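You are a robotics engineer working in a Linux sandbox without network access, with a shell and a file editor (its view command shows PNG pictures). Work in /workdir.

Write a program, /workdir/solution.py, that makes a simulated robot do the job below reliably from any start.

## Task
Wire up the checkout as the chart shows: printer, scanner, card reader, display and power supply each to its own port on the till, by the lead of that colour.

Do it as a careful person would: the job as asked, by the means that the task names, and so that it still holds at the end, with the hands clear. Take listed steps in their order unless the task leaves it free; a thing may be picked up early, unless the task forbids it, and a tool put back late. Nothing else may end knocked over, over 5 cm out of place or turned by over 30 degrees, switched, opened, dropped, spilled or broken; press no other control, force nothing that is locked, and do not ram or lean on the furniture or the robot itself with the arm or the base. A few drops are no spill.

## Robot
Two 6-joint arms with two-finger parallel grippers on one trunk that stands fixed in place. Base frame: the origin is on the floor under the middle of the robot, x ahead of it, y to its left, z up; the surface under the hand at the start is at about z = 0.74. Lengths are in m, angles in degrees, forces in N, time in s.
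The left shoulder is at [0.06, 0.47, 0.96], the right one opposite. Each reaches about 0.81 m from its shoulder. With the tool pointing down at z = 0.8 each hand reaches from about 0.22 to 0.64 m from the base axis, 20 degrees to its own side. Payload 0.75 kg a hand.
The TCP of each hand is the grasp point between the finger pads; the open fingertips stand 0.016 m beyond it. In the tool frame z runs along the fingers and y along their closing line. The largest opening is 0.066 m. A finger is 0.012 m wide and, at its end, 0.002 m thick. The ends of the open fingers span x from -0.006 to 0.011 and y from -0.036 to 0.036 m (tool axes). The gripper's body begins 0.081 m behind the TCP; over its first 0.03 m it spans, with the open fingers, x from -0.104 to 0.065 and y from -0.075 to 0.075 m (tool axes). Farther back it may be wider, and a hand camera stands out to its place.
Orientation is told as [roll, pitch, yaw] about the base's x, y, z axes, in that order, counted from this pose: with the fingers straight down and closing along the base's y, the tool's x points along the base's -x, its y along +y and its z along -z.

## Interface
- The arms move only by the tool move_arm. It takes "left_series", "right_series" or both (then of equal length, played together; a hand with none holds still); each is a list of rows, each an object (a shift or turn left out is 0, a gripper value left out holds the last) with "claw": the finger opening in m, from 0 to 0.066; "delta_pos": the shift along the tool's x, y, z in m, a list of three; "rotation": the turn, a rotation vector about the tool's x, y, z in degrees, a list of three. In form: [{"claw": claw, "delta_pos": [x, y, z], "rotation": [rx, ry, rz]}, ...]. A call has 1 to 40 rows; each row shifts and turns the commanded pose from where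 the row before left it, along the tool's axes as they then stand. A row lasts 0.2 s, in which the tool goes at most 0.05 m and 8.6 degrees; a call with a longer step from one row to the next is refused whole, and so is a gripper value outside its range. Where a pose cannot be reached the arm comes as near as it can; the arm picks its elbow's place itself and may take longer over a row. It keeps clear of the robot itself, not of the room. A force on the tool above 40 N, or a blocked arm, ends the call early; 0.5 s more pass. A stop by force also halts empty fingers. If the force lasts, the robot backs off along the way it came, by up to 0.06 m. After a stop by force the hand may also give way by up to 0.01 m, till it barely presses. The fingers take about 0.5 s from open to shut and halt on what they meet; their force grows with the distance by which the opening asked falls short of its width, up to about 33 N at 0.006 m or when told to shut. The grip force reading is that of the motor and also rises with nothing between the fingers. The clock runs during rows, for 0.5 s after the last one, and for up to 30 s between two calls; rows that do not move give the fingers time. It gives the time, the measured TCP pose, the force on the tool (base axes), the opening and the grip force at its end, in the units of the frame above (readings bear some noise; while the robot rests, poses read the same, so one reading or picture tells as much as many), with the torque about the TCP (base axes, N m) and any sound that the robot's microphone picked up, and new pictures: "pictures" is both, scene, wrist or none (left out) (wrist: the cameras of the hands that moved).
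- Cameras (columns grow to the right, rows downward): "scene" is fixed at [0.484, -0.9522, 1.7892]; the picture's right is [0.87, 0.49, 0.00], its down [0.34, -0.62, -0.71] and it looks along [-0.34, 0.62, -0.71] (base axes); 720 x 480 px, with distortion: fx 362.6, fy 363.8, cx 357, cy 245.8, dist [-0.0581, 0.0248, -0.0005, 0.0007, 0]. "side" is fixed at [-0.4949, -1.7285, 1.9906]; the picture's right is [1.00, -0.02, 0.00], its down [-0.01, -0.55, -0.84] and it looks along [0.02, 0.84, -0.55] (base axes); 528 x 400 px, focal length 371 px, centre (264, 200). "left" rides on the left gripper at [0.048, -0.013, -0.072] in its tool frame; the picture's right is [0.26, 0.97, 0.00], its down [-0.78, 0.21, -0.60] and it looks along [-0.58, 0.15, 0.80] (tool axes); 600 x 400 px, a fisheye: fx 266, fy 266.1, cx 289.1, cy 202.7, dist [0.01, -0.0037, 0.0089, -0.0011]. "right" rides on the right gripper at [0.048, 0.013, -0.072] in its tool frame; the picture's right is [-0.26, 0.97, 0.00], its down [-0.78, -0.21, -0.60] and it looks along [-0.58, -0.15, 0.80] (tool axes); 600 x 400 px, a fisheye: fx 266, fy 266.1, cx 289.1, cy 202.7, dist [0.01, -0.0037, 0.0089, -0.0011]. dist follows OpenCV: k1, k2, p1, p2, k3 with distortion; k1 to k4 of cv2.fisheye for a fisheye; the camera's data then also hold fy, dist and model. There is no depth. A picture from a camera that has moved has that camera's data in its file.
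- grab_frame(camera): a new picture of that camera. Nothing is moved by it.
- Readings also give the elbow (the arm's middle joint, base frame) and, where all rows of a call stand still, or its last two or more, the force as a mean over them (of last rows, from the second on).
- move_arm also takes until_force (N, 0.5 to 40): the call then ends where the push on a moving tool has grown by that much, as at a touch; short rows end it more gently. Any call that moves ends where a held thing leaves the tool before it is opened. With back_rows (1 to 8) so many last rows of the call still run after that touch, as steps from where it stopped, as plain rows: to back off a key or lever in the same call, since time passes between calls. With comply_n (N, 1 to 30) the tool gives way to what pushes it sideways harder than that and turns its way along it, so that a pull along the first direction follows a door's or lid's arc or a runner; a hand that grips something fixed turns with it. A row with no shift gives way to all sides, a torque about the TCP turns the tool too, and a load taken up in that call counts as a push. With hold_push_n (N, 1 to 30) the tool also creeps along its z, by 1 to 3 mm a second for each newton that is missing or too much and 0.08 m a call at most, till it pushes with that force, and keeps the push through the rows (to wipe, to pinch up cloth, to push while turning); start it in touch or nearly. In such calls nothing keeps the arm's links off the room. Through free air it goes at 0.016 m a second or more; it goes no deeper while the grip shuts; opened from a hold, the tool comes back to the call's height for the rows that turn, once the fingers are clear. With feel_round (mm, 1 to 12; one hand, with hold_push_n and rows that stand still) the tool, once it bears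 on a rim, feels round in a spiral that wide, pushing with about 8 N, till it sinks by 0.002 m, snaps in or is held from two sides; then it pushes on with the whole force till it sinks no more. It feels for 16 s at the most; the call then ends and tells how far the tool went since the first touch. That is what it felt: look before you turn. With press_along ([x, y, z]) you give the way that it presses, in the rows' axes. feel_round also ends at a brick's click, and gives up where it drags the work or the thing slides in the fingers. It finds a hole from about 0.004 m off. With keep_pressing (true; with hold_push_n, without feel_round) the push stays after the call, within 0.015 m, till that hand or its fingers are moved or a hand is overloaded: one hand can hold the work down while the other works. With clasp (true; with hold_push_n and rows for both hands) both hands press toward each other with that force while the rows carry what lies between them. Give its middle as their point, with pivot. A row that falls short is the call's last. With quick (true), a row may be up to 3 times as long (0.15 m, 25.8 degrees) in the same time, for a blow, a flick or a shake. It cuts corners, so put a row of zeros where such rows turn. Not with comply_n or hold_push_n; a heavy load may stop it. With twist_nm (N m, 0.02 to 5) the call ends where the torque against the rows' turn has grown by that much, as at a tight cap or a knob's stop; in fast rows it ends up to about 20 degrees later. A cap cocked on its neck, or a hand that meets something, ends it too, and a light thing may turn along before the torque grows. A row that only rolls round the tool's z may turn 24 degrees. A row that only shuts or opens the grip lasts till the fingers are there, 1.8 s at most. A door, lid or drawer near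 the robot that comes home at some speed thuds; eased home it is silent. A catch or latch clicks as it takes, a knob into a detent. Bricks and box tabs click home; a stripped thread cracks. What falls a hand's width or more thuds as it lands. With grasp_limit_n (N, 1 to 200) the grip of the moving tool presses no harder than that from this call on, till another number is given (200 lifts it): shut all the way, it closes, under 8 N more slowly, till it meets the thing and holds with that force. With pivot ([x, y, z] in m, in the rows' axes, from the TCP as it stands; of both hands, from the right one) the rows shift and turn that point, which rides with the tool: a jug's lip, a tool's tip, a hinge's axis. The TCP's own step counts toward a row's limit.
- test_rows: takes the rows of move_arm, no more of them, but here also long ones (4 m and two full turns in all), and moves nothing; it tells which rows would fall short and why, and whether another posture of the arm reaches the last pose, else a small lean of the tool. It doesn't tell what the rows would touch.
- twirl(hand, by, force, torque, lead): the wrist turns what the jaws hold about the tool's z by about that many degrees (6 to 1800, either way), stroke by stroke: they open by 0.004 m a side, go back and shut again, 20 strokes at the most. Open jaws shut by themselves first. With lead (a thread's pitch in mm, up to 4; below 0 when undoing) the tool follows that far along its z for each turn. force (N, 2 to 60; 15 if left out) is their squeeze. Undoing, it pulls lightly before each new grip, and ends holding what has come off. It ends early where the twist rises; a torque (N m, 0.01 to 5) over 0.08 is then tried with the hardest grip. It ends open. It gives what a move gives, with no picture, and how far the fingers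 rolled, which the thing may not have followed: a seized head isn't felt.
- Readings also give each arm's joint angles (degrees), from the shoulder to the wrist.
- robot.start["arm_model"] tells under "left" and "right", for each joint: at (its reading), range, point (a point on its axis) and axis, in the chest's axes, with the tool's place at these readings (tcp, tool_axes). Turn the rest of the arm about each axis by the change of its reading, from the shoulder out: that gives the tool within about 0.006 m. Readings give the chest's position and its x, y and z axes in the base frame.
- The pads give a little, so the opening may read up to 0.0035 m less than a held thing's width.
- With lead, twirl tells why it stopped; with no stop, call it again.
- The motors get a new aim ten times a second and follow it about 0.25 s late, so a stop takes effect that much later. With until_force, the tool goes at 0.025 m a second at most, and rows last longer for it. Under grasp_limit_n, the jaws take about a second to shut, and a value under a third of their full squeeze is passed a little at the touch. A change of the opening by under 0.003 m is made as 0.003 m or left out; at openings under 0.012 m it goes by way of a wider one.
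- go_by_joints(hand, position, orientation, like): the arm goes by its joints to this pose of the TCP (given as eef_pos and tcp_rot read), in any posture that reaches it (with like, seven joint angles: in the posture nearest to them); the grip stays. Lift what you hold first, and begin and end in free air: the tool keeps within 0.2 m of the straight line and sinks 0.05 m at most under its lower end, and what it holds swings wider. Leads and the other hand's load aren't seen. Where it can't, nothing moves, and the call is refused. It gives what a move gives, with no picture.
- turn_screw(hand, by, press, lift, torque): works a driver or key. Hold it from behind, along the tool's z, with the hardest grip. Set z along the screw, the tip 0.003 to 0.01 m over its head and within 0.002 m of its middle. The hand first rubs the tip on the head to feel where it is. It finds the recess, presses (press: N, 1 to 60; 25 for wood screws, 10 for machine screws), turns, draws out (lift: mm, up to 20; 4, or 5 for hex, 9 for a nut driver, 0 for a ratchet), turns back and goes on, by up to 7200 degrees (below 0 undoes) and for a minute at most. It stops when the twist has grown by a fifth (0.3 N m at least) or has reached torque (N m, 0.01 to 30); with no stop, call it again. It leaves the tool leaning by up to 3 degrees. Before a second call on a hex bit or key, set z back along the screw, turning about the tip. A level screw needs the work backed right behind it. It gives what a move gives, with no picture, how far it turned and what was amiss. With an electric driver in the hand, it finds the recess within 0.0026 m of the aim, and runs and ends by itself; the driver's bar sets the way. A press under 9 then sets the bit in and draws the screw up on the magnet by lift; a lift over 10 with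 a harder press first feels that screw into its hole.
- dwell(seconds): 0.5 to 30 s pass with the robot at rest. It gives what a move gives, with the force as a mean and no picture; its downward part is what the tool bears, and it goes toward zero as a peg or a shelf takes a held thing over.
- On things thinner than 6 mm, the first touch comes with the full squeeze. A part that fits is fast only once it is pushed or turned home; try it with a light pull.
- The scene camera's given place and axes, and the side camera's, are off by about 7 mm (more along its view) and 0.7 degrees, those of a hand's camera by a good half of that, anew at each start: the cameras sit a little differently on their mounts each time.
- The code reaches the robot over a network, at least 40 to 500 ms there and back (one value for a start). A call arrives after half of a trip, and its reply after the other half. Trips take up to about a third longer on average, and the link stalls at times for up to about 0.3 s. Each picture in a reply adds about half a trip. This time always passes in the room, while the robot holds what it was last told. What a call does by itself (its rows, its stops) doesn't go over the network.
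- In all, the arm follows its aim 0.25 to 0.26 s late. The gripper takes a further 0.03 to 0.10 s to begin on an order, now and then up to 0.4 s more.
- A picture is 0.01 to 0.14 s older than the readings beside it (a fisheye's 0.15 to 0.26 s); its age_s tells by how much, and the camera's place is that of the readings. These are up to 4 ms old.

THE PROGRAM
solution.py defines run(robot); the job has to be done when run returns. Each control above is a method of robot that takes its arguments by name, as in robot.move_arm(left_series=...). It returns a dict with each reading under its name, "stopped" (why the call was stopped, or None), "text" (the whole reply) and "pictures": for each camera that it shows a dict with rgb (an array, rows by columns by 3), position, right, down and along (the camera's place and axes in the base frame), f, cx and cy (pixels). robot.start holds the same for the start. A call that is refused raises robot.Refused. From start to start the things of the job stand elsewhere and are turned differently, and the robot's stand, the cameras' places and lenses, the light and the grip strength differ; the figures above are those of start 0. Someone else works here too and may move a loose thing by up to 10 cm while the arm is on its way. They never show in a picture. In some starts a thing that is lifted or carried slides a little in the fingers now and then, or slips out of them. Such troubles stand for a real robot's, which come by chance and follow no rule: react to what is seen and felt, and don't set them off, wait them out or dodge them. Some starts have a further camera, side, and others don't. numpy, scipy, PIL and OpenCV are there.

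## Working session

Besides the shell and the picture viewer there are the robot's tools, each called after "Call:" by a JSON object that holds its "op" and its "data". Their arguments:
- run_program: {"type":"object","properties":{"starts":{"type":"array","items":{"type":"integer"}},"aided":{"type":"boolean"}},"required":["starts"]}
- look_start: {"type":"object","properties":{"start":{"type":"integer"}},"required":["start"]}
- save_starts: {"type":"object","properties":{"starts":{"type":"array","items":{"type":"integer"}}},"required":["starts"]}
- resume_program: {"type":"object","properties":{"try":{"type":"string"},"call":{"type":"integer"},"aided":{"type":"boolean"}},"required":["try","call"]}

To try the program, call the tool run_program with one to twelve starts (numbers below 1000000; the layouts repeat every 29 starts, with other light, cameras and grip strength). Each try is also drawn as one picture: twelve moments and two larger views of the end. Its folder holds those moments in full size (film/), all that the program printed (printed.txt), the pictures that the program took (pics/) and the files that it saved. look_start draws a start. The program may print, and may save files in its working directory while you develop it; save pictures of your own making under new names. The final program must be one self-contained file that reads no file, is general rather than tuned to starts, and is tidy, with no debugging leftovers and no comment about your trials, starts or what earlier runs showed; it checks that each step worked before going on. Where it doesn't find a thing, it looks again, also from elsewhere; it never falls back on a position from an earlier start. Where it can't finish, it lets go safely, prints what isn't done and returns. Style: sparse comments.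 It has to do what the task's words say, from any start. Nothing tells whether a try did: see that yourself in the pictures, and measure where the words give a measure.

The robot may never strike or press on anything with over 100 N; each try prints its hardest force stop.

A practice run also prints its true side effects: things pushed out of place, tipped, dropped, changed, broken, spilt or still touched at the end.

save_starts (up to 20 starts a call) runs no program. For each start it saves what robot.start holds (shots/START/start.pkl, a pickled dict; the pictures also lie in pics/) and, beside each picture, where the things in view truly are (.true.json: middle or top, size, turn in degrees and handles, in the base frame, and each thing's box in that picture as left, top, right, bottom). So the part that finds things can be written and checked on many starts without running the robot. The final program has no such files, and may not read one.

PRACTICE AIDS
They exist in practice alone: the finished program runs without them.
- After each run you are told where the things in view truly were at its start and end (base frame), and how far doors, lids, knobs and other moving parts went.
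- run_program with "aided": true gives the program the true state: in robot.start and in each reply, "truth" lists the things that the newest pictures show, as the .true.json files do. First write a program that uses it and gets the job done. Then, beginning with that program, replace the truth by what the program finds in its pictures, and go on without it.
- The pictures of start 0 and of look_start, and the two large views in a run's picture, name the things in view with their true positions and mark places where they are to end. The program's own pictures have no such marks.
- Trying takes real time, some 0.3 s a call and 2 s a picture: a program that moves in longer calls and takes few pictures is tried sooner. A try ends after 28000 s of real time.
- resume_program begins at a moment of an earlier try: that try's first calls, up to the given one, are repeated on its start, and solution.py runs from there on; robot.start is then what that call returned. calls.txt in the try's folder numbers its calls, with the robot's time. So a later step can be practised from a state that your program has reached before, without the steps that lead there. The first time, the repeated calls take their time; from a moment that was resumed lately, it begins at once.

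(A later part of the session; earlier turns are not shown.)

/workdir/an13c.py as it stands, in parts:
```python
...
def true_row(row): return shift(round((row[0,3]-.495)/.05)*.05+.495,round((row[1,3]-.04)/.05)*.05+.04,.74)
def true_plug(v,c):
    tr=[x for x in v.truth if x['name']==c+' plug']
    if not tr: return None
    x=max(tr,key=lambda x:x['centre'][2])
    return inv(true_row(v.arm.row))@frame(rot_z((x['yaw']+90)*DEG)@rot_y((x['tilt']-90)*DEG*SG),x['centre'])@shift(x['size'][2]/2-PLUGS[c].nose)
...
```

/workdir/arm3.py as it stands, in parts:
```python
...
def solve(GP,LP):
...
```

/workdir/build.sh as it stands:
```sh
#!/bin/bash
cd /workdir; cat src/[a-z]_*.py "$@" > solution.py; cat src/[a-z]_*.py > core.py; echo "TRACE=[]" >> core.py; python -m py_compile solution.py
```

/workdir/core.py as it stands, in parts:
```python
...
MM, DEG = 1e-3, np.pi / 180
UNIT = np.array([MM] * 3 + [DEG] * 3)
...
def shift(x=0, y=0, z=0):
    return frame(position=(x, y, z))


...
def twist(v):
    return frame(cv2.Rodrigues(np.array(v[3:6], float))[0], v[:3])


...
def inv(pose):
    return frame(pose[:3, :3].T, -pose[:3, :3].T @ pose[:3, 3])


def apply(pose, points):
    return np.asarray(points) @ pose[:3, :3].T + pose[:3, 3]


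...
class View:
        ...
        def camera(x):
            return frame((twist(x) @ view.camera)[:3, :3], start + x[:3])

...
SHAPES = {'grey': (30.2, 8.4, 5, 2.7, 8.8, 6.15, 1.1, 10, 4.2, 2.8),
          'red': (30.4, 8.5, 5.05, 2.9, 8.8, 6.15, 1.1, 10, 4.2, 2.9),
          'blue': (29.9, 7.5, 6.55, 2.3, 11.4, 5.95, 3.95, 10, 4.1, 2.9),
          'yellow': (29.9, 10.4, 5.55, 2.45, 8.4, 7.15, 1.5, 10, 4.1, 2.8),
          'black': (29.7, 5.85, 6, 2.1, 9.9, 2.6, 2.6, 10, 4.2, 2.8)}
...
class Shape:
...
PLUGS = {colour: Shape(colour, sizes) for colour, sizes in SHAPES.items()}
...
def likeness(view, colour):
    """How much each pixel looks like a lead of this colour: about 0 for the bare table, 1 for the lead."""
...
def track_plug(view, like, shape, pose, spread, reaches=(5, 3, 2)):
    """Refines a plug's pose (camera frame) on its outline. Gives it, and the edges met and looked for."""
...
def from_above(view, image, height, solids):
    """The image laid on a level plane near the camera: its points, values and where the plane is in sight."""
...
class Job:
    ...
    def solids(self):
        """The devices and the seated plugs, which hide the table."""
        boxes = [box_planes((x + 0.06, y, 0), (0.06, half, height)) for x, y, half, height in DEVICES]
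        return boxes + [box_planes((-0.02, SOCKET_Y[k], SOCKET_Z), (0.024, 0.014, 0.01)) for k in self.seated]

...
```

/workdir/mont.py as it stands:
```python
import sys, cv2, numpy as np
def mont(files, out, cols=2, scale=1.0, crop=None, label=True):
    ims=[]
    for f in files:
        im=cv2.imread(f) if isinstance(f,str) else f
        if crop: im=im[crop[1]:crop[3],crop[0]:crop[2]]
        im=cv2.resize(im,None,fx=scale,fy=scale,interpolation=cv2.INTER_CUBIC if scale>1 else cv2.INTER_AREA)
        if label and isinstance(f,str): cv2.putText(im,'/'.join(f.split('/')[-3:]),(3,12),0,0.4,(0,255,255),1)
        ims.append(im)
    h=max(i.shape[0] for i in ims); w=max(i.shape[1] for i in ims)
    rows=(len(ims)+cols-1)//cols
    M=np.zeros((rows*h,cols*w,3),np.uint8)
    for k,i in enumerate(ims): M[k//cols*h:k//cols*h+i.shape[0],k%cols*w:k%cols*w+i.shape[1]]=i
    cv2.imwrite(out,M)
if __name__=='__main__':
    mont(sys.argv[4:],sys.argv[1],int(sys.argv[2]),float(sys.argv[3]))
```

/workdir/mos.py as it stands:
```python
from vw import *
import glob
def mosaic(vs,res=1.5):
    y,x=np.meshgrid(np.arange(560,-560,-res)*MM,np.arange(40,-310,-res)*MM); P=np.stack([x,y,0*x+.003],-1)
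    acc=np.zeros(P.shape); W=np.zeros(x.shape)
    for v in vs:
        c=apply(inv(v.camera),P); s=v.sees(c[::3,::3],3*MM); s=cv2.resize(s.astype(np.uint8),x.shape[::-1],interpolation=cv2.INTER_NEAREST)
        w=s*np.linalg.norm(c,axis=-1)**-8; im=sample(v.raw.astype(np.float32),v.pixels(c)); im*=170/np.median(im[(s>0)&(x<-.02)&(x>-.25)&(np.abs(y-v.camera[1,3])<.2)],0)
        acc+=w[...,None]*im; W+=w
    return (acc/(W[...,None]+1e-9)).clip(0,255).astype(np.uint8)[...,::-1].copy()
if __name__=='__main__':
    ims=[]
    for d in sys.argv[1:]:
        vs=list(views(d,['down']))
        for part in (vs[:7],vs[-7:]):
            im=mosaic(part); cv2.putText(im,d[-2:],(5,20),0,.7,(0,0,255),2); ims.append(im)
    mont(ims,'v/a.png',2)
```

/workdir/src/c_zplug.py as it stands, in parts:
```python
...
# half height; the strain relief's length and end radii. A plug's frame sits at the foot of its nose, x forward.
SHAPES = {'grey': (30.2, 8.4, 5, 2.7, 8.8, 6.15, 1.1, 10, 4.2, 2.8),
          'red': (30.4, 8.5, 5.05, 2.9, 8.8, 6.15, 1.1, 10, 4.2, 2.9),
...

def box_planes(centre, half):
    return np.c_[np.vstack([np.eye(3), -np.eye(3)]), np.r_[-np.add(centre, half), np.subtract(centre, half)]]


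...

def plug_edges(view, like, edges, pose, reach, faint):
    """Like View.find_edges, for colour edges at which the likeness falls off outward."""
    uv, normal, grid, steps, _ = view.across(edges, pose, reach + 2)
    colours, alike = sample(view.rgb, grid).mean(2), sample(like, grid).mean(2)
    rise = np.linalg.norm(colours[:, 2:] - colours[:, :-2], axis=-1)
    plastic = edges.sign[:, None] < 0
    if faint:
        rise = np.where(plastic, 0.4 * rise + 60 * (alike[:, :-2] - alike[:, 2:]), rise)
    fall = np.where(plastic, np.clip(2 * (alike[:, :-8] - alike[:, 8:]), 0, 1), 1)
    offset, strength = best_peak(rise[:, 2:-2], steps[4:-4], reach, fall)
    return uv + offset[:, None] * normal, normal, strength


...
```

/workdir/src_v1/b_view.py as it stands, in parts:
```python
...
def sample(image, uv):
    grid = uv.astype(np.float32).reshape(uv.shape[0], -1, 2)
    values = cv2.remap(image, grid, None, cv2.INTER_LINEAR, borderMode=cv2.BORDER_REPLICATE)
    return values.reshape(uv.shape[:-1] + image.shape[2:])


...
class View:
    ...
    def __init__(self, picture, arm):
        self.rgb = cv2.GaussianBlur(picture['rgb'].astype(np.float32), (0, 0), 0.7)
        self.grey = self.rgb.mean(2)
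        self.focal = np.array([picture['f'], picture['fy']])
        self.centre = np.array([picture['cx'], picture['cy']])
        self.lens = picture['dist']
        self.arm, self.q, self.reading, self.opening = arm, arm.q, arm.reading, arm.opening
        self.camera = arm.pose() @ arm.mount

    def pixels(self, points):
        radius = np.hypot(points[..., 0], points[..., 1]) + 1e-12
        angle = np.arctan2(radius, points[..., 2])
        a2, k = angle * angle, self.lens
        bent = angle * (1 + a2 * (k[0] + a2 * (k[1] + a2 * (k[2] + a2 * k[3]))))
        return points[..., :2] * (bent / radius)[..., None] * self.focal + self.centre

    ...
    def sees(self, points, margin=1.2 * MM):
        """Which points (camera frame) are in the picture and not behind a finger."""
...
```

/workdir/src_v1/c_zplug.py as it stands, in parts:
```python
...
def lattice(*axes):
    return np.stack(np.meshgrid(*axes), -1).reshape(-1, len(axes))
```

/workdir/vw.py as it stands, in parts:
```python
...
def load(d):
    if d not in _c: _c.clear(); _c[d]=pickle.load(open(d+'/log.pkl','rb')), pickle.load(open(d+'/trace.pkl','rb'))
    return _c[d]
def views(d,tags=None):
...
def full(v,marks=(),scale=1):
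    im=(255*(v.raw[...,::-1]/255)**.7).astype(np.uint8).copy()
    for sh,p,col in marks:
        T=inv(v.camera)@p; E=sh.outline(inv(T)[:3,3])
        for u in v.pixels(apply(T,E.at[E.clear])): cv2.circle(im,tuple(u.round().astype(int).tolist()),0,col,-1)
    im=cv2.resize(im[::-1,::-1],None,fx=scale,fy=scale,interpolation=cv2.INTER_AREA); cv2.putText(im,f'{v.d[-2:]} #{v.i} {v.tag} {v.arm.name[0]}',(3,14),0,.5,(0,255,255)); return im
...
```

View /workdir/v/a.png

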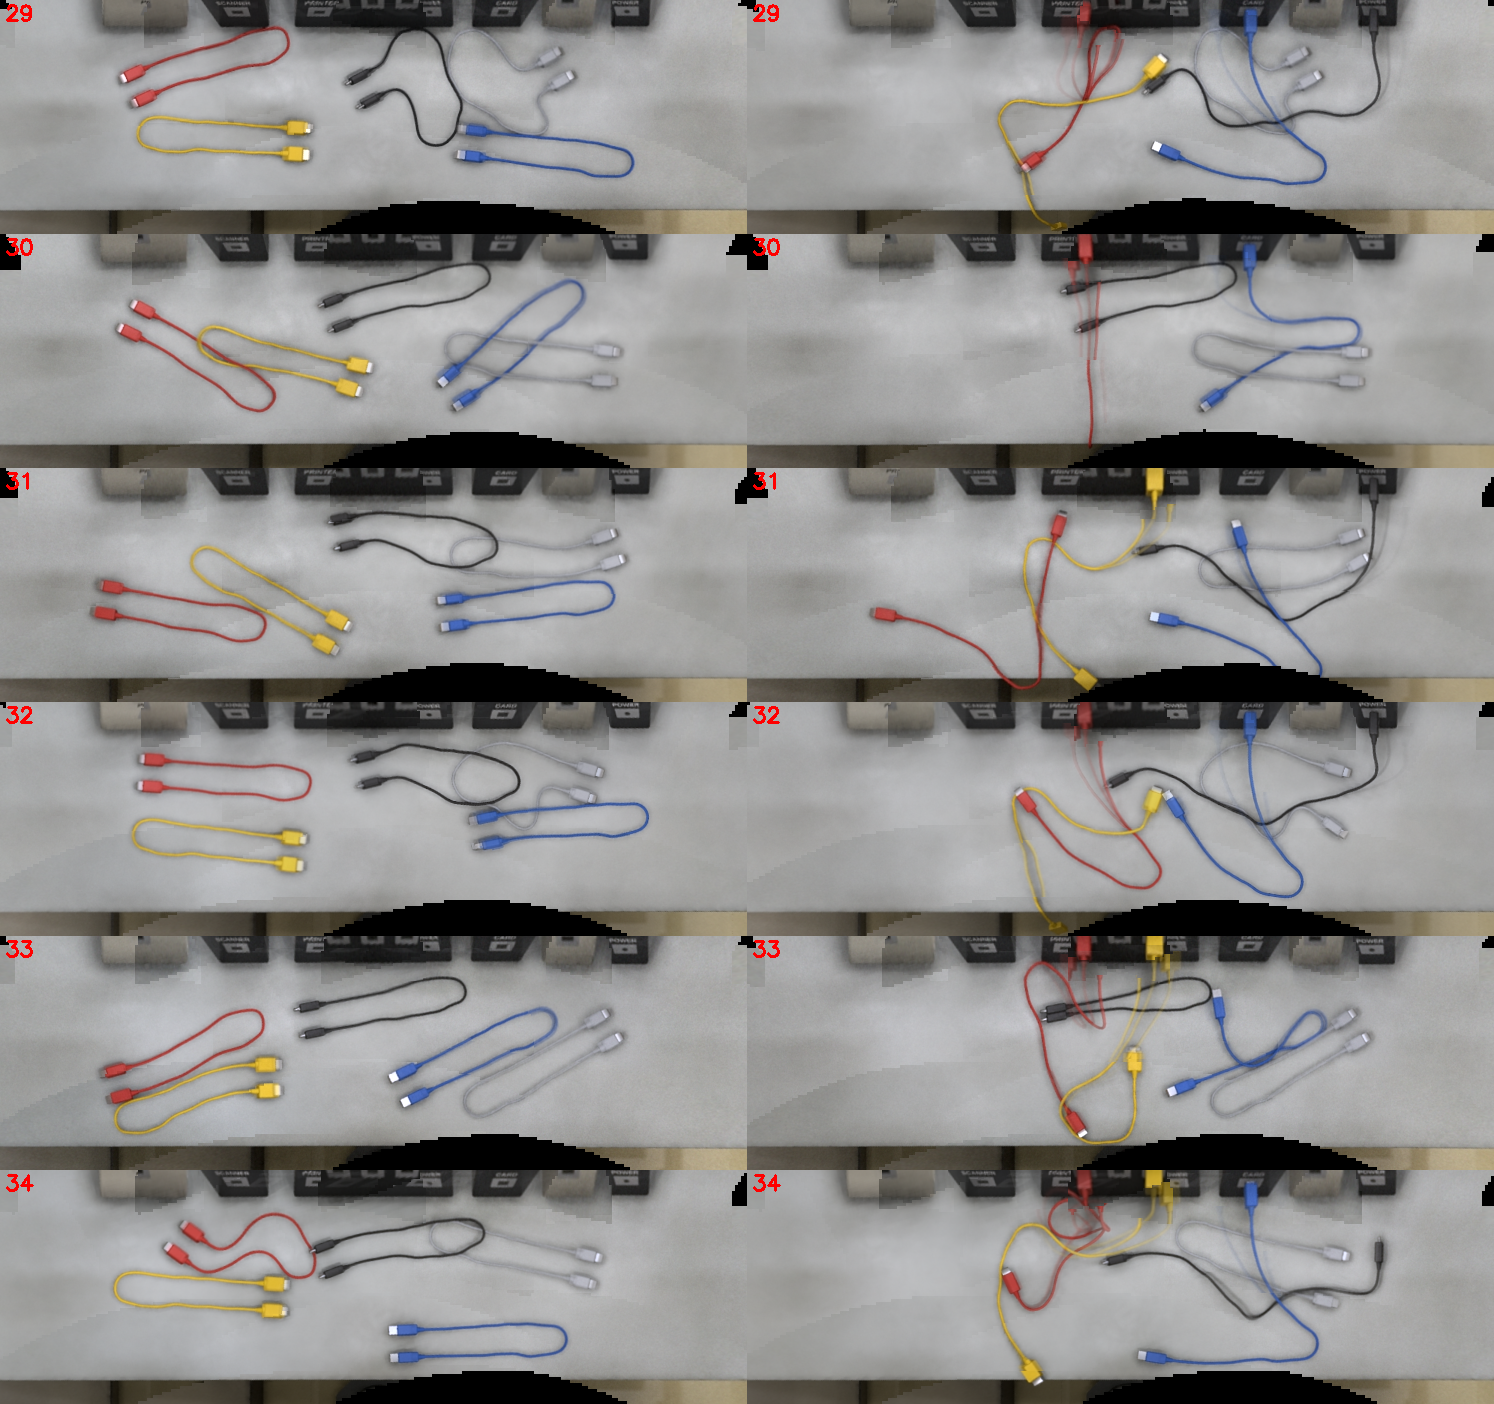

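```bash
cd /workdir && cat > ts.py <<'E'
from an13c import *
def series(d,c):
    L,T=load(d); row=true_row([t for t in T if t[0]=='cal'][0][1]); last=None
    for i,(n,k,o) in enumerate(L):
        ps=[(np.array(x['centre'])-row[:3,3])*1000 for x in o.get('truth',[]) if x['name']==c+' plug']
        ys=[(x['yaw']+270)%360-180 for x in o.get('truth',[]) if x['name']==c+' plug']
        s=' '.join(f'({p[0]:.0f},{p[1]:.0f},{p[2]:.0f},{y:.0f})' for p,y in zip(ps,ys) if p[2]<25)
        if s and s!=last: print(f"#{i} t{o['time_s']:.0f} {s}",end=' | ')
        if s: last=s
    print()
if __name__=='__main__':
  for a in sys.argv[1:]:
    d,c=a.split(':'); print(a); series('runs/'+d,c)
E
python ts.py 013_start29:red 013_start29:yellow 013_start33:red 013_start34:red 013_start32:blue 013_start31:yellow; python - <<'E'
from mont import mont
import glob
fs=sorted(glob.glob('runs/013_start30/film/*.png')); print(fs)
import cv2; print(cv2.imread(fs[0]).shape)
E
```

```text
013_start29:red
#0 t0 (-107,346,5,115) (-71,362,5,115) | #62 t111 (-107,346,5,115) (-70,363,5,116) | #63 t113 (-107,346,5,115) | #64 t117 (-95,260,9,-83) | #65 t119 (-107,256,5,-86) | #67 t122 (-107,256,5,-85) | #87 t162 (-107,256,5,-90) | #89 t165 (-107,256,5,-88) | #91 t167 (-107,255,5,-86) | #93 t170 (-108,255,5,-86) | #94 t171 (-108,255,5,-85) | #95 t172 (-108,255,5,-84) | #98 t175 (-108,254,5,-83) | #123 t204 (-108,254,5,-86) | #126 t208 (-108,254,5,-87) | #129 t211 (-108,254,5,-86) | #131 t213 (-108,254,5,-85) | #132 t214 (-108,253,5,-85) | #137 t220 (-108,253,5,-84) | #163 t259 (-108,252,5,-88) | #165 t261 (-109,252,5,-87) | #167 t263 (-109,252,5,-86) | #168 t264 (-109,252,5,-85) | #169 t266 (-109,251,5,-85) | #171 t268 (-109,251,5,-84) | #198 t307 (-109,250,5,-87) | #200 t310 (-109,250,5,-86) | #203 t313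 (-109,250,5,-85) | #204 t314 (-109,250,5,-84) | #206 t316 (-109,249,5,-84) | #207 t317 (-109,249,5,-83) | #236 t362 (-106,236,5,-78) | #279 t430 (-151,166,6,-94) | #280 t431 (-160,167,6,-86) | #291 t445 (-161,166,6,-87) | #292 t454 (-162,164,6,-86) | #298 t461 (-163,152,6,-91) | #299 t463 (-168,150,6,-86) | #300 t464 (-168,150,6,-85) | #302 t467 (-169,150,6,-84) | #314 t481 (-170,150,6,-84) | #315 t482 (-170,150,6,-83) | #319 t489 (-171,150,6,-83) | #343 t519 (-171,150,6,-82) | #381 t569 (-172,149,6,-82) | #385 t576 (-173,149,6,-81) | #386 t577 (-187,144,6,-65) | #387 t579 (-201,132,8,-53) | 
013_start29:yellow
#0 t0 (-191,119,5,-93) (-151,116,5,-93) | #277 t424 (-191,119,5,-93) (-153,116,6,-94) | #278 t426 (-191,119,5,-93) | #279 t430 (-224,82,5,-74) | #280 t431 (-245,72,5,-93) | #281 t432 (-247,72,5,-95) | #282 t434 (-252,71,5,-99) | #292 t454 (-253,70,5,-99) | #294 t456 (-254,70,5,-100) | #298 t461 (-257,70,5,-100) | #299 t463 (-268,68,5,-109) | #300 t464 (-269,68,5,-109) | #302 t467 (-272,68,5,-112) | #319 t489 (-273,67,6,-113) | #322 t493 (-274,67,6,-113) | #343 t519 (-274,67,5,-113) | #344 t521 (-274,67,6,-113) | #384 t573 (-275,67,6,-113) | #385 t576 (-281,67,5,-120) (-60,-48,20,0) | #386 t577 (-309,95,-40,-141) (-63,-52,6,-42) | #387 t579 (-314,120,-71,-162) (-63,-51,6,-43) | 
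013_start33:red
#0 t0 (-199,377,5,105) (-160,387,5,105) | #61 t101 (-199,377,5,105) (-160,388,5,105) | #62 t103 (-199,377,5,105) | #63 t107 (-179,314,10,93) | #64 t109 (-179,314,10,95) | #66 t112 (-179,314,10,99) | #101 t157 (-179,309,7,-64) | #198 t298 (-180,308,5,-62) | #199 t302 (-248,149,5,6) | #200 t303 (-248,146,5,9) | #202 t306 (-245,117,5,20) | #203 t307 (-244,114,5,23) | #204 t308 (-243,109,5,26) | #205 t309 (-242,105,5,28) | #206 t310 (-242,104,5,28) | #207 t312 (-241,101,5,28) | #210 t314 (-241,98,5,28) | #211 t316 (-240,97,5,28) | #212 t319 (-240,95,5,29) | #217 t326 (-241,95,5,27) | #218 t327 (-241,95,5,26) | #223 t334 (-241,95,5,27) | #224 t335 (-241,95,5,26) | #227 t338 (-239,87,5,28) | #229 t342 (-238,86,5,28) | #233 t349 (-239,86,5,29) | #234 t350 (-242,86,5,26) | #244 t361 (-243,86,5,26) | #245 t362 (-241,83,5,29) | #246 t364 (-240,82,5,29) | #247 t365 (-240,81,5,30) | #248 t366 (-240,80,5,30) | #249 t367 (-240,79,5,30) | #259 t382 (-251,86,5,20) | #266 t390 (-251,86,5,21) | #271 t395 (-242,76,5,30) | #283 t408 (-251,80,5,21) | #290 t417 (-250,80,5,21) | #296 t429 (-239,68,5,33) | #309 t450 (-239,67,5,33) | #310 t452 (-239,67,5,34) | 
013_start34:red
#0 t0 (-86,294,5,54) (-54,270,5,54) | #64 t117 (-86,294,5,54) | #65 t120 (-86,293,5,55) | #68 t125 (-85,292,5,59) | #72 t130 (-85,292,6,59) | #75 t133 (-85,292,6,60) | #76 t135 (-85,292,5,60) | #116 t195 (-85,292,5,58) | #124 t206 (-85,292,5,59) | #127 t209 (-85,291,5,60) | #128 t210 (-85,291,5,61) | #130 t213 (-85,291,6,61) | #133 t216 (-85,291,5,61) | #139 t224 (-85,291,5,62) | #144 t230 (-85,290,6,62) | #147 t234 (-86,291,5,55) | #156 t246 (-86,291,5,56) | #158 t248 (-86,290,6,57) | #159 t249 (-86,290,6,58) | #168 t264 (-86,290,6,59) | #183 t291 (-86,290,6,60) | #184 t293 (-85,289,6,63) | #246 t390 (-89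,186,6,-6) | #247 t392 (-88,185,5,-7) | #248 t393 (-86,196,5,2) | #261 t422 (-106,168,5,-9) | #262 t423 (-107,167,5,-11) | #264 t427 (-108,169,5,-2) | #266 t430 (-108,169,5,-1) | #267 t431 (-108,169,5,0) | #268 t432 (-109,169,5,1) | #270 t434 (-109,169,5,3) | #273 t438 (-109,169,5,4) | #274 t452 (-109,169,5,8) | #281 t461 (-110,174,5,6) | #282 t462 (-119,168,5,6) | #285 t467 (-120,168,5,15) | #287 t470 (-120,167,5,17) | #290 t473 (-120,167,5,18) | #291 t474 (-120,167,5,19) | #294 t478 (-120,167,5,20) | #299 t485 (-120,167,5,21) | #317 t512 (-121,171,5,17) | #318 t514 (-125,167,5,16) | #321 t518 (-125,166,5,20) | #323 t521 (-125,166,5,21) | #325 t524 (-125,166,5,22) | #330 t529 (-125,166,5,23) | #342 t548 (-125,168,5,22) | #343 t550 (-130,164,5,17) | #346 t554 (-130,163,5,23) | #351 t560 (-130,163,5,24) | #355 t565 (-130,163,5,25) | 
013_start32:blue
#0 t0 (-172,-176,6,102) (-133,-168,7,101) | #107 t185 (-172,-176,6,102) (-134,-168,6,98) | #110 t190 (-172,-176,6,102) (-134,-168,6,96) | #120 t219 (-172,-176,6,102) (-135,-168,6,95) | #127 t227 (-172,-176,6,102) (-135,-167,6,95) | #128 t229 (-172,-176,6,102) (-136,-167,6,91) | #129 t231 (-172,-176,6,102) (-136,-168,6,89) | #130 t232 (-172,-176,6,102) (-136,-168,6,88) | #132 t235 (-172,-176,6,102) (-136,-168,6,87) | #145 t251 (-172,-176,6,101) (-136,-168,6,87) | #161 t274 (-172,-176,6,101) (-137,-168,6,85) | #162 t276 (-172,-175,6,100) (-137,-168,7,84) | #198 t319 (-172,-175,6,100) (-137,-168,7,83) | #199 t320 (-172,-175,6,99) (-138,-168,7,81) | #200 t322 (-172,-175,6,98) (-139,-168,6,81) | #235 t373 (-172,-175,6,97) (-139,-168,6,80) | #419 t648 (-172,-175,6,97) (-138,-169,7,79) | #420 t650 (-172,-175,6,96) | #421 t654 (-162,-143,6,49) | #422 t655 (-156,-133,6,45) | #424 t659 (-139,-115,6,33) | #425 t660 (-137,-112,6,37) | #426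 t661 (-134,-106,6,39) | #427 t662 (-132,-103,6,41) | #428 t664 (-130,-101,6,43) | #429 t665 (-129,-99,6,44) | #430 t666 (-128,-97,6,45) | #432 t668 (-127,-95,6,46) | #434 t687 (-124,-90,6,49) | #443 t698 (-124,-90,6,50) | #444 t700 (-127,-93,6,36) | #446 t703 (-121,-88,6,28) | #448 t706 (-119,-85,6,30) | #449 t707 (-118,-84,6,32) | #450 t708 (-118,-83,6,32) | #451 t709 (-117,-83,6,32) | 
013_start31:yellow
#0 t0 (-223,73,5,-119) (-188,54,5,-119) | #188 t246 (-223,74,5,-118) (-188,54,5,-119) | #189 t264 (-223,73,5,-119) (-188,54,5,-119) | #191 t265 (-223,74,5,-119) (-188,54,5,-119) | #192 t266 (-223,73,5,-119) (-188,54,5,-119) | #317 t427 (-223,73,5,-119) (-188,54,6,-119) | #318 t429 (-223,73,5,-119) | #319 t434 (-253,54,5,-109) | #320 t435 (-254,54,5,-109) | #436 t575 (-275,52,6,-131) | 
['runs/013_start30/film/00_0s.png', 'runs/013_start30/film/01_22s.png', 'runs/013_start30/film/02_45s.png', 'runs/013_start30/film/03_84s.png', 'runs/013_start30/film/04_108s.png', 'runs/013_start30/film/05_136s.png', 'runs/013_start30/film/06_170s.png', 'runs/013_start30/film/07_223s.png', 'runs/013_start30/film/08_279s.png', 'runs/013_start30/film/09_392s.png', 'runs/013_start30/film/10_485s.png', 'runs/013_start30/film/11_595s.png']
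(400, 640, 3)
```

View /workdir/runs/013_start30/film.png

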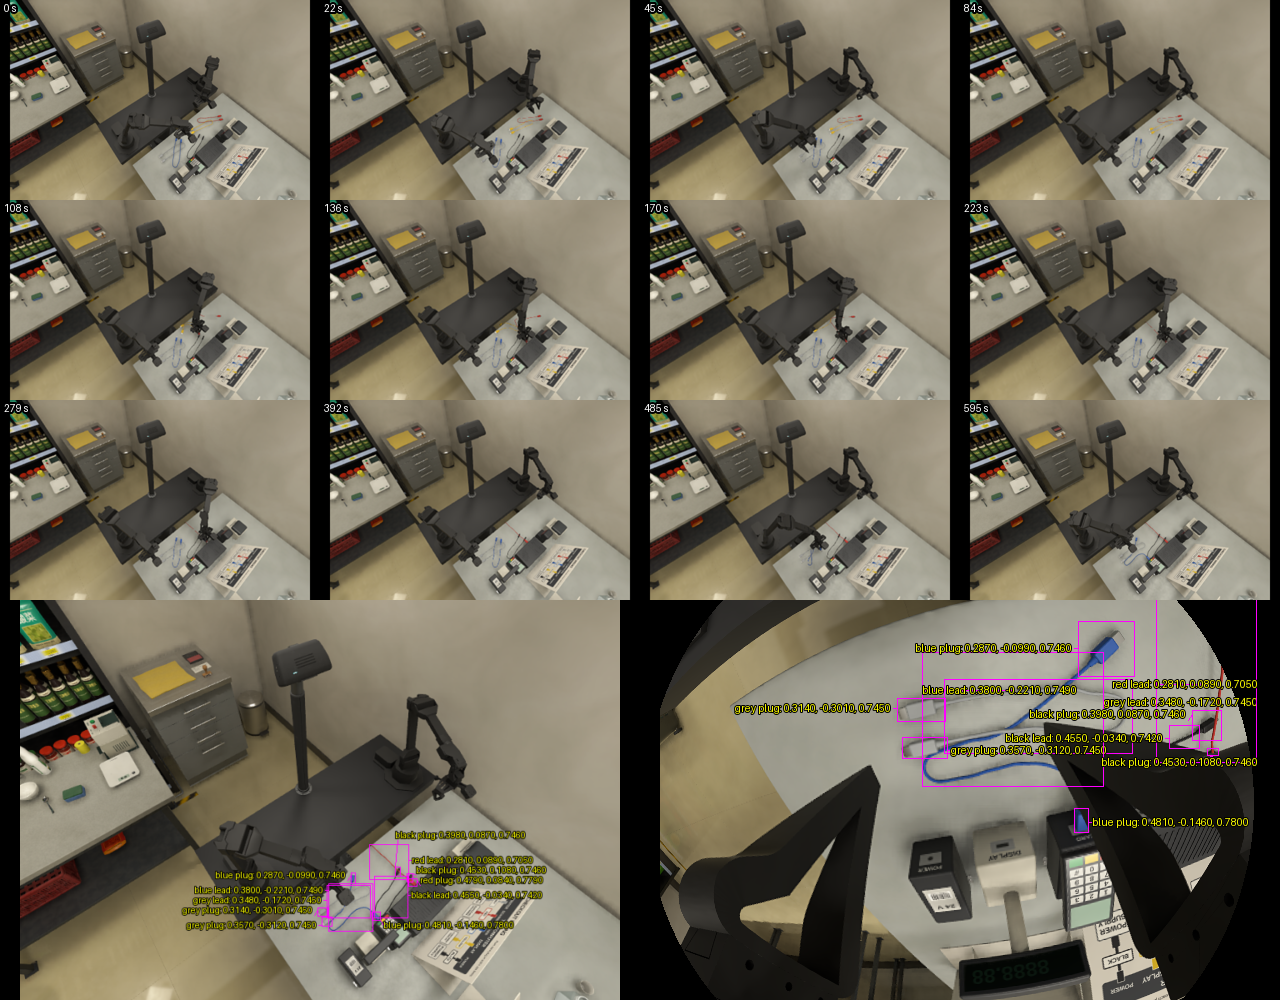

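```bash
cd /workdir
cat > tune.py <<'E'
from an13c import *
import core
def gap_views(pat):
    out=[]
    for d in sorted(glob.glob(pat)):
        L,T=load(d); al={}
        for t in T:
            if t[0]=='view': last=t[3]
            if t[0]=='align': al[last]=t
        for v in views(d,['hand']):
            c,H,m,n=v.more[:4]; tp=true_plug(v,c)
            if tp is None or v.i not in al or al[v.i][2]<.65*al[v.i][3]: continue
            v.camera=v.camera@inv(v.arm.mount)@H@twist(al[v.i][1]*UNIT)@inv(H)@v.arm.mount
            v.c=c; v.H=H; v.tip=tp@shift(PLUGS[c].nose); v.like=likeness(v,c); out.append(v)
    return out
def errs(vs,sizes):
    E=[]
    for v in vs:
        sh=Shape(v.c,sizes); T,m,n=track_plug(v,v.like,sh,inv(v.arm.mount)@v.H,np.array([3,.5,2,1.5,4,1.5]))
        est=v.camera@T@shift(sh.nose); E.append(np.r_[(est-v.tip)[:3,3]*1000,(np.arcsin(est[2,0])-np.arcsin(v.tip[2,0]))/DEG,m/n])
    return np.array(E)
if __name__=='__main__':
    np.set_printoptions(precision=2)
    V=gap_views('runs/01[23]*')
    for c in SHAPES:
        vs=[v for v in V if v.c==c]; s0=np.array(SHAPES[c],float)
        if not vs: continue
        E=errs(vs,s0); ok=(E[:,4]>.5)&(np.abs(E[:,3])<5); vs=[v for v,o in zip(vs,ok) if o]; E=E[ok]
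        print(c,len(vs),len(ok),np.median(E,0),E.std(0))
        for j,nm in enumerate(['len','hw','hh','rad']):
            s=s0.copy(); s[j]+=.2 if j<3 else -.5; E2=errs(vs,s); print('   ',nm,np.median(E2,0),E2.std(0))
E
python tune.py
```

```text
grey 3 3 [-0.64  0.44  0.89 -1.48  0.88] [1.64 0.48 1.07 0.05 0.05]
    len [-0.47  0.5   0.78 -1.69  0.91] [1.66 0.5  1.09 0.14 0.06]
    hw [ 1.33  0.43 -0.71 -0.94  0.91] [1.36 0.56 1.15 0.31 0.08]
    hh [-0.7   0.39  0.69 -0.67  0.89] [1.44 0.48 0.88 0.52 0.04]
    rad [-0.17  0.39  0.5  -0.22  0.86] [1.28 0.43 0.77 0.67 0.07]
red 32 34 [-0.17  0.34  0.28 -0.67  0.81] [ 2.6  26.17  0.61  0.95  0.07]
    len [ 0.02  0.43  0.14 -0.61  0.83] [ 2.6  26.16  0.64  0.98  0.07]
    hw [ 0.83  0.53 -0.14 -0.06  0.88] [ 2.73 26.13  0.58  0.86  0.05]
    hh [0.26 0.42 0.03 0.21 0.8 ] [ 2.68 26.17  0.7   1.38  0.09]
    rad [ 0.97  0.61 -0.27  0.04  0.83] [ 2.69 26.15  0.62  1.05  0.07]
blue 22 25 [-0.06 -0.27 -0.68  0.24  0.86] [ 6.02 52.99  0.55  0.68  0.07]
    len [ 0.32 -0.38 -0.94  0.2   0.85] [ 6.01 53.    0.56  0.67  0.06]
    hw [ 0.45 -0.27 -1.13  0.56  0.87] [ 6.09 53.    0.74  0.69  0.05]
    hh [ 0.57 -0.49 -1.1   0.77  0.86] [ 5.96 53.02  0.61  0.66  0.06]
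    rad [ 1.11 -0.57 -1.32  1.03  0.86] [ 5.89 53.04  0.58  0.7   0.05]
yellow 38 39 [-1.36  0.15  0.61 -1.46  0.7 ] [ 2.61 39.04  0.41  0.87  0.09]
    len [-1.08  0.16  0.46 -1.54  0.72] [ 2.64 39.05  0.44  0.89  0.09]
    hw [-0.51  0.22  0.19 -0.68  0.82] [ 2.49 39.05  0.37  0.71  0.11]
    hh [-1.39  0.22  0.2  -2.23  0.68] [ 2.64 39.07  0.45  1.43  0.1 ]
    rad [-0.93  0.23  0.01 -1.94  0.7 ] [ 2.63 39.06  0.45  1.21  0.1 ]
black 6 12 [ 1.04 -0.53 -0.5  -0.01  0.59] [0.52 0.25 0.32 1.05 0.03]
    len [ 1.27 -0.49 -0.72 -0.13  0.62] [0.61 0.24 0.32 1.11 0.04]
    hw [ 2.22 -0.74 -1.09 -0.34  0.56] [0.4  0.38 0.31 1.44 0.05]
    hh [ 1.21 -0.26 -0.63  0.52  0.62] [0.61 0.24 0.35 1.35 0.03]
    rad [ 1.53 -0.72 -1.14 -0.53  0.58] [0.48 0.33 0.31 0.71 0.04]
```

```bash
cd /workdir && cp -r src src_v2 && python - <<'E'
import re
s=open('src/c_zplug.py').read()
a=s.index("SHAPES = {"); b=s.index("def box_planes")
s=s[:a]+"""SHAPES = {'grey': (30.3, 8.55, 5.05, 2.9, 8.8, 6.15, 1.1, 10, 4.2, 2.8),
          'red': (30.3, 8.58, 5.05, 2.9, 8.8, 6.15, 1.1, 10, 4.2, 2.8),
          'blue': (29.9, 7.5, 6.45, 2.5, 12.1, 5.95, 3.95, 10, 4.2, 2.8),
          'yellow': (30, 10.7, 5.55, 2.45, 8.6, 7.15, 1.5, 10, 4.2, 2.8),
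          'black': (29.7, 5.8, 6, 2.3, 9.7, 2.6, 2.6, 10, 4.2, 2.8)}


"""+s[b:]
a=s.index("TABLE = "); b=s.index("def plug_edges")
s=s[:a]+'''TABLE_EDGE = -0.265
TABLE = lattice(np.arange(TABLE_EDGE + 0.01, -0.015, 0.006), np.arange(-0.6, 0.6, 0.006), [0])


def table_colour(view):
    """The bare table's colour at each pixel, as a smooth field that is fitted where the table shows."""
    points = apply(inv(view.camera), TABLE)
    points = points[view.sees(points, 3 * MM) & (np.linalg.norm(points, axis=1) < 0.12 + 1.2 * view.camera[2, 3])]
    if len(points) < 20:
        return np.full(3, view.grey.mean(), np.float32)

    def terms(uv):
        u, v = np.moveaxis(uv - middle, -1, 0) / 200
        return np.stack([1 + 0 * u, u, v, u * u, u * v, v * v], -1)

    uv = view.pixels(points)
    middle, logs = uv.mean(0), np.log(sample(view.rgb, uv[:, None])[:, 0] + 1)
    fit = np.vstack([np.median(logs, 0), np.zeros((5, 3))])
    for bright, tinted in ((0.2, 0.04), (0.1, 0.02), (0.07, 0.015), (0.07, 0.015)):
        off = logs - terms(uv) @ fit
        weight = 1 / (1 + (off.mean(1) / bright) ** 2 + (off.std(1) / tinted) ** 2) ** 2
        weighted = terms(uv).T * weight
        fit = np.linalg.solve(weighted @ terms(uv) + np.diag([0, 1, 1, 2, 2, 2]), weighted @ logs)
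    height, width = view.grey.shape
    grid = lattice(np.linspace(10, width - 10, 30), np.linspace(10, height - 10, 20)).clip(uv.min(0), uv.max(0))
    return cv2.resize(np.exp(terms(grid) @ fit).reshape(20, 30, 3).astype(np.float32), (width, height))


def likeness(view, colour):
    """How much each pixel looks like a lead of this colour: about 0 for the bare table, 1 for the lead."""
    if view.relative is None:
        view.relative = view.rgb / table_colour(view)
    red, green, blue = np.moveaxis(view.relative, -1, 0)
    value = view.relative.max(-1) + 0.03
    if colour == 'grey':
        tint = cv2.GaussianBlur((blue - (red + green) / 2) / value / 0.055, (0, 0), 0.7)
        plain = np.clip((value - 0.22) / 0.12, 0, 1) * np.clip(3 - np.abs(red - green) / value / 0.03, 0, 1)
        return np.clip(np.minimum(tint, 4.5 - tint), -0.3, 1.2) * plain
    if colour == 'black':
        return np.clip((0.75 - value) / 0.25, 0, 1) * np.clip(2 - np.ptp(view.relative, axis=-1) / 0.08, 0, 1)
    lead = {'red': red - 1.6 * green, 'yellow': np.minimum(0.8 * red, green) - blue, 'blue': blue - green}[colour]
    return np.clip(lead / value / 0.3, 0, 1)


'''+s[b:]
open('src/c_zplug.py','w').write(s)
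s=open('src/b_view.py').read()
s=s.replace("        self.grey = self.rgb.mean(2)\n","        self.grey, self.relative = self.rgb.mean(2), None\n")
open('src/b_view.py','w').write(s)
E
./build.sh && cat > lk.py <<'E'
from vw import *
ims=[]
for spec in sys.argv[1:]:
  d,ids=spec.split(':'); d='runs/'+d; vs=list(views(d,['down','hover','close']))
  for i in ids.split(','):
        v=min(vs,key=lambda v:abs(v.i-int(i)))
        job=Job.__new__(Job); job.seated=v.seated
        pts,rgb,seen=from_above(v,v.rgb,0.005,job.solids())
        f=lambda a:np.ascontiguousarray(np.rot90(a,1)[:,::-1][60:])
        row=[f(((255*(rgb/255)**.7)*(0.5+0.5*seen[...,None])).astype(np.uint8)[...,::-1])]
        for c in ('grey','black'):
            l=from_above(v,likeness(v,c),0.005,[])[1]; row.append(f(cv2.cvtColor((np.clip(l*seen,0,1)*255).astype(np.uint8),8)))
        ims+=row
mont(ims,'v/a.png',6)
E
python lk.py 012_start29:119,134,266,172 012_start41:145,263,405,542 013_start32:41,43 013_start35:39,41
```

```text
(no output)
```

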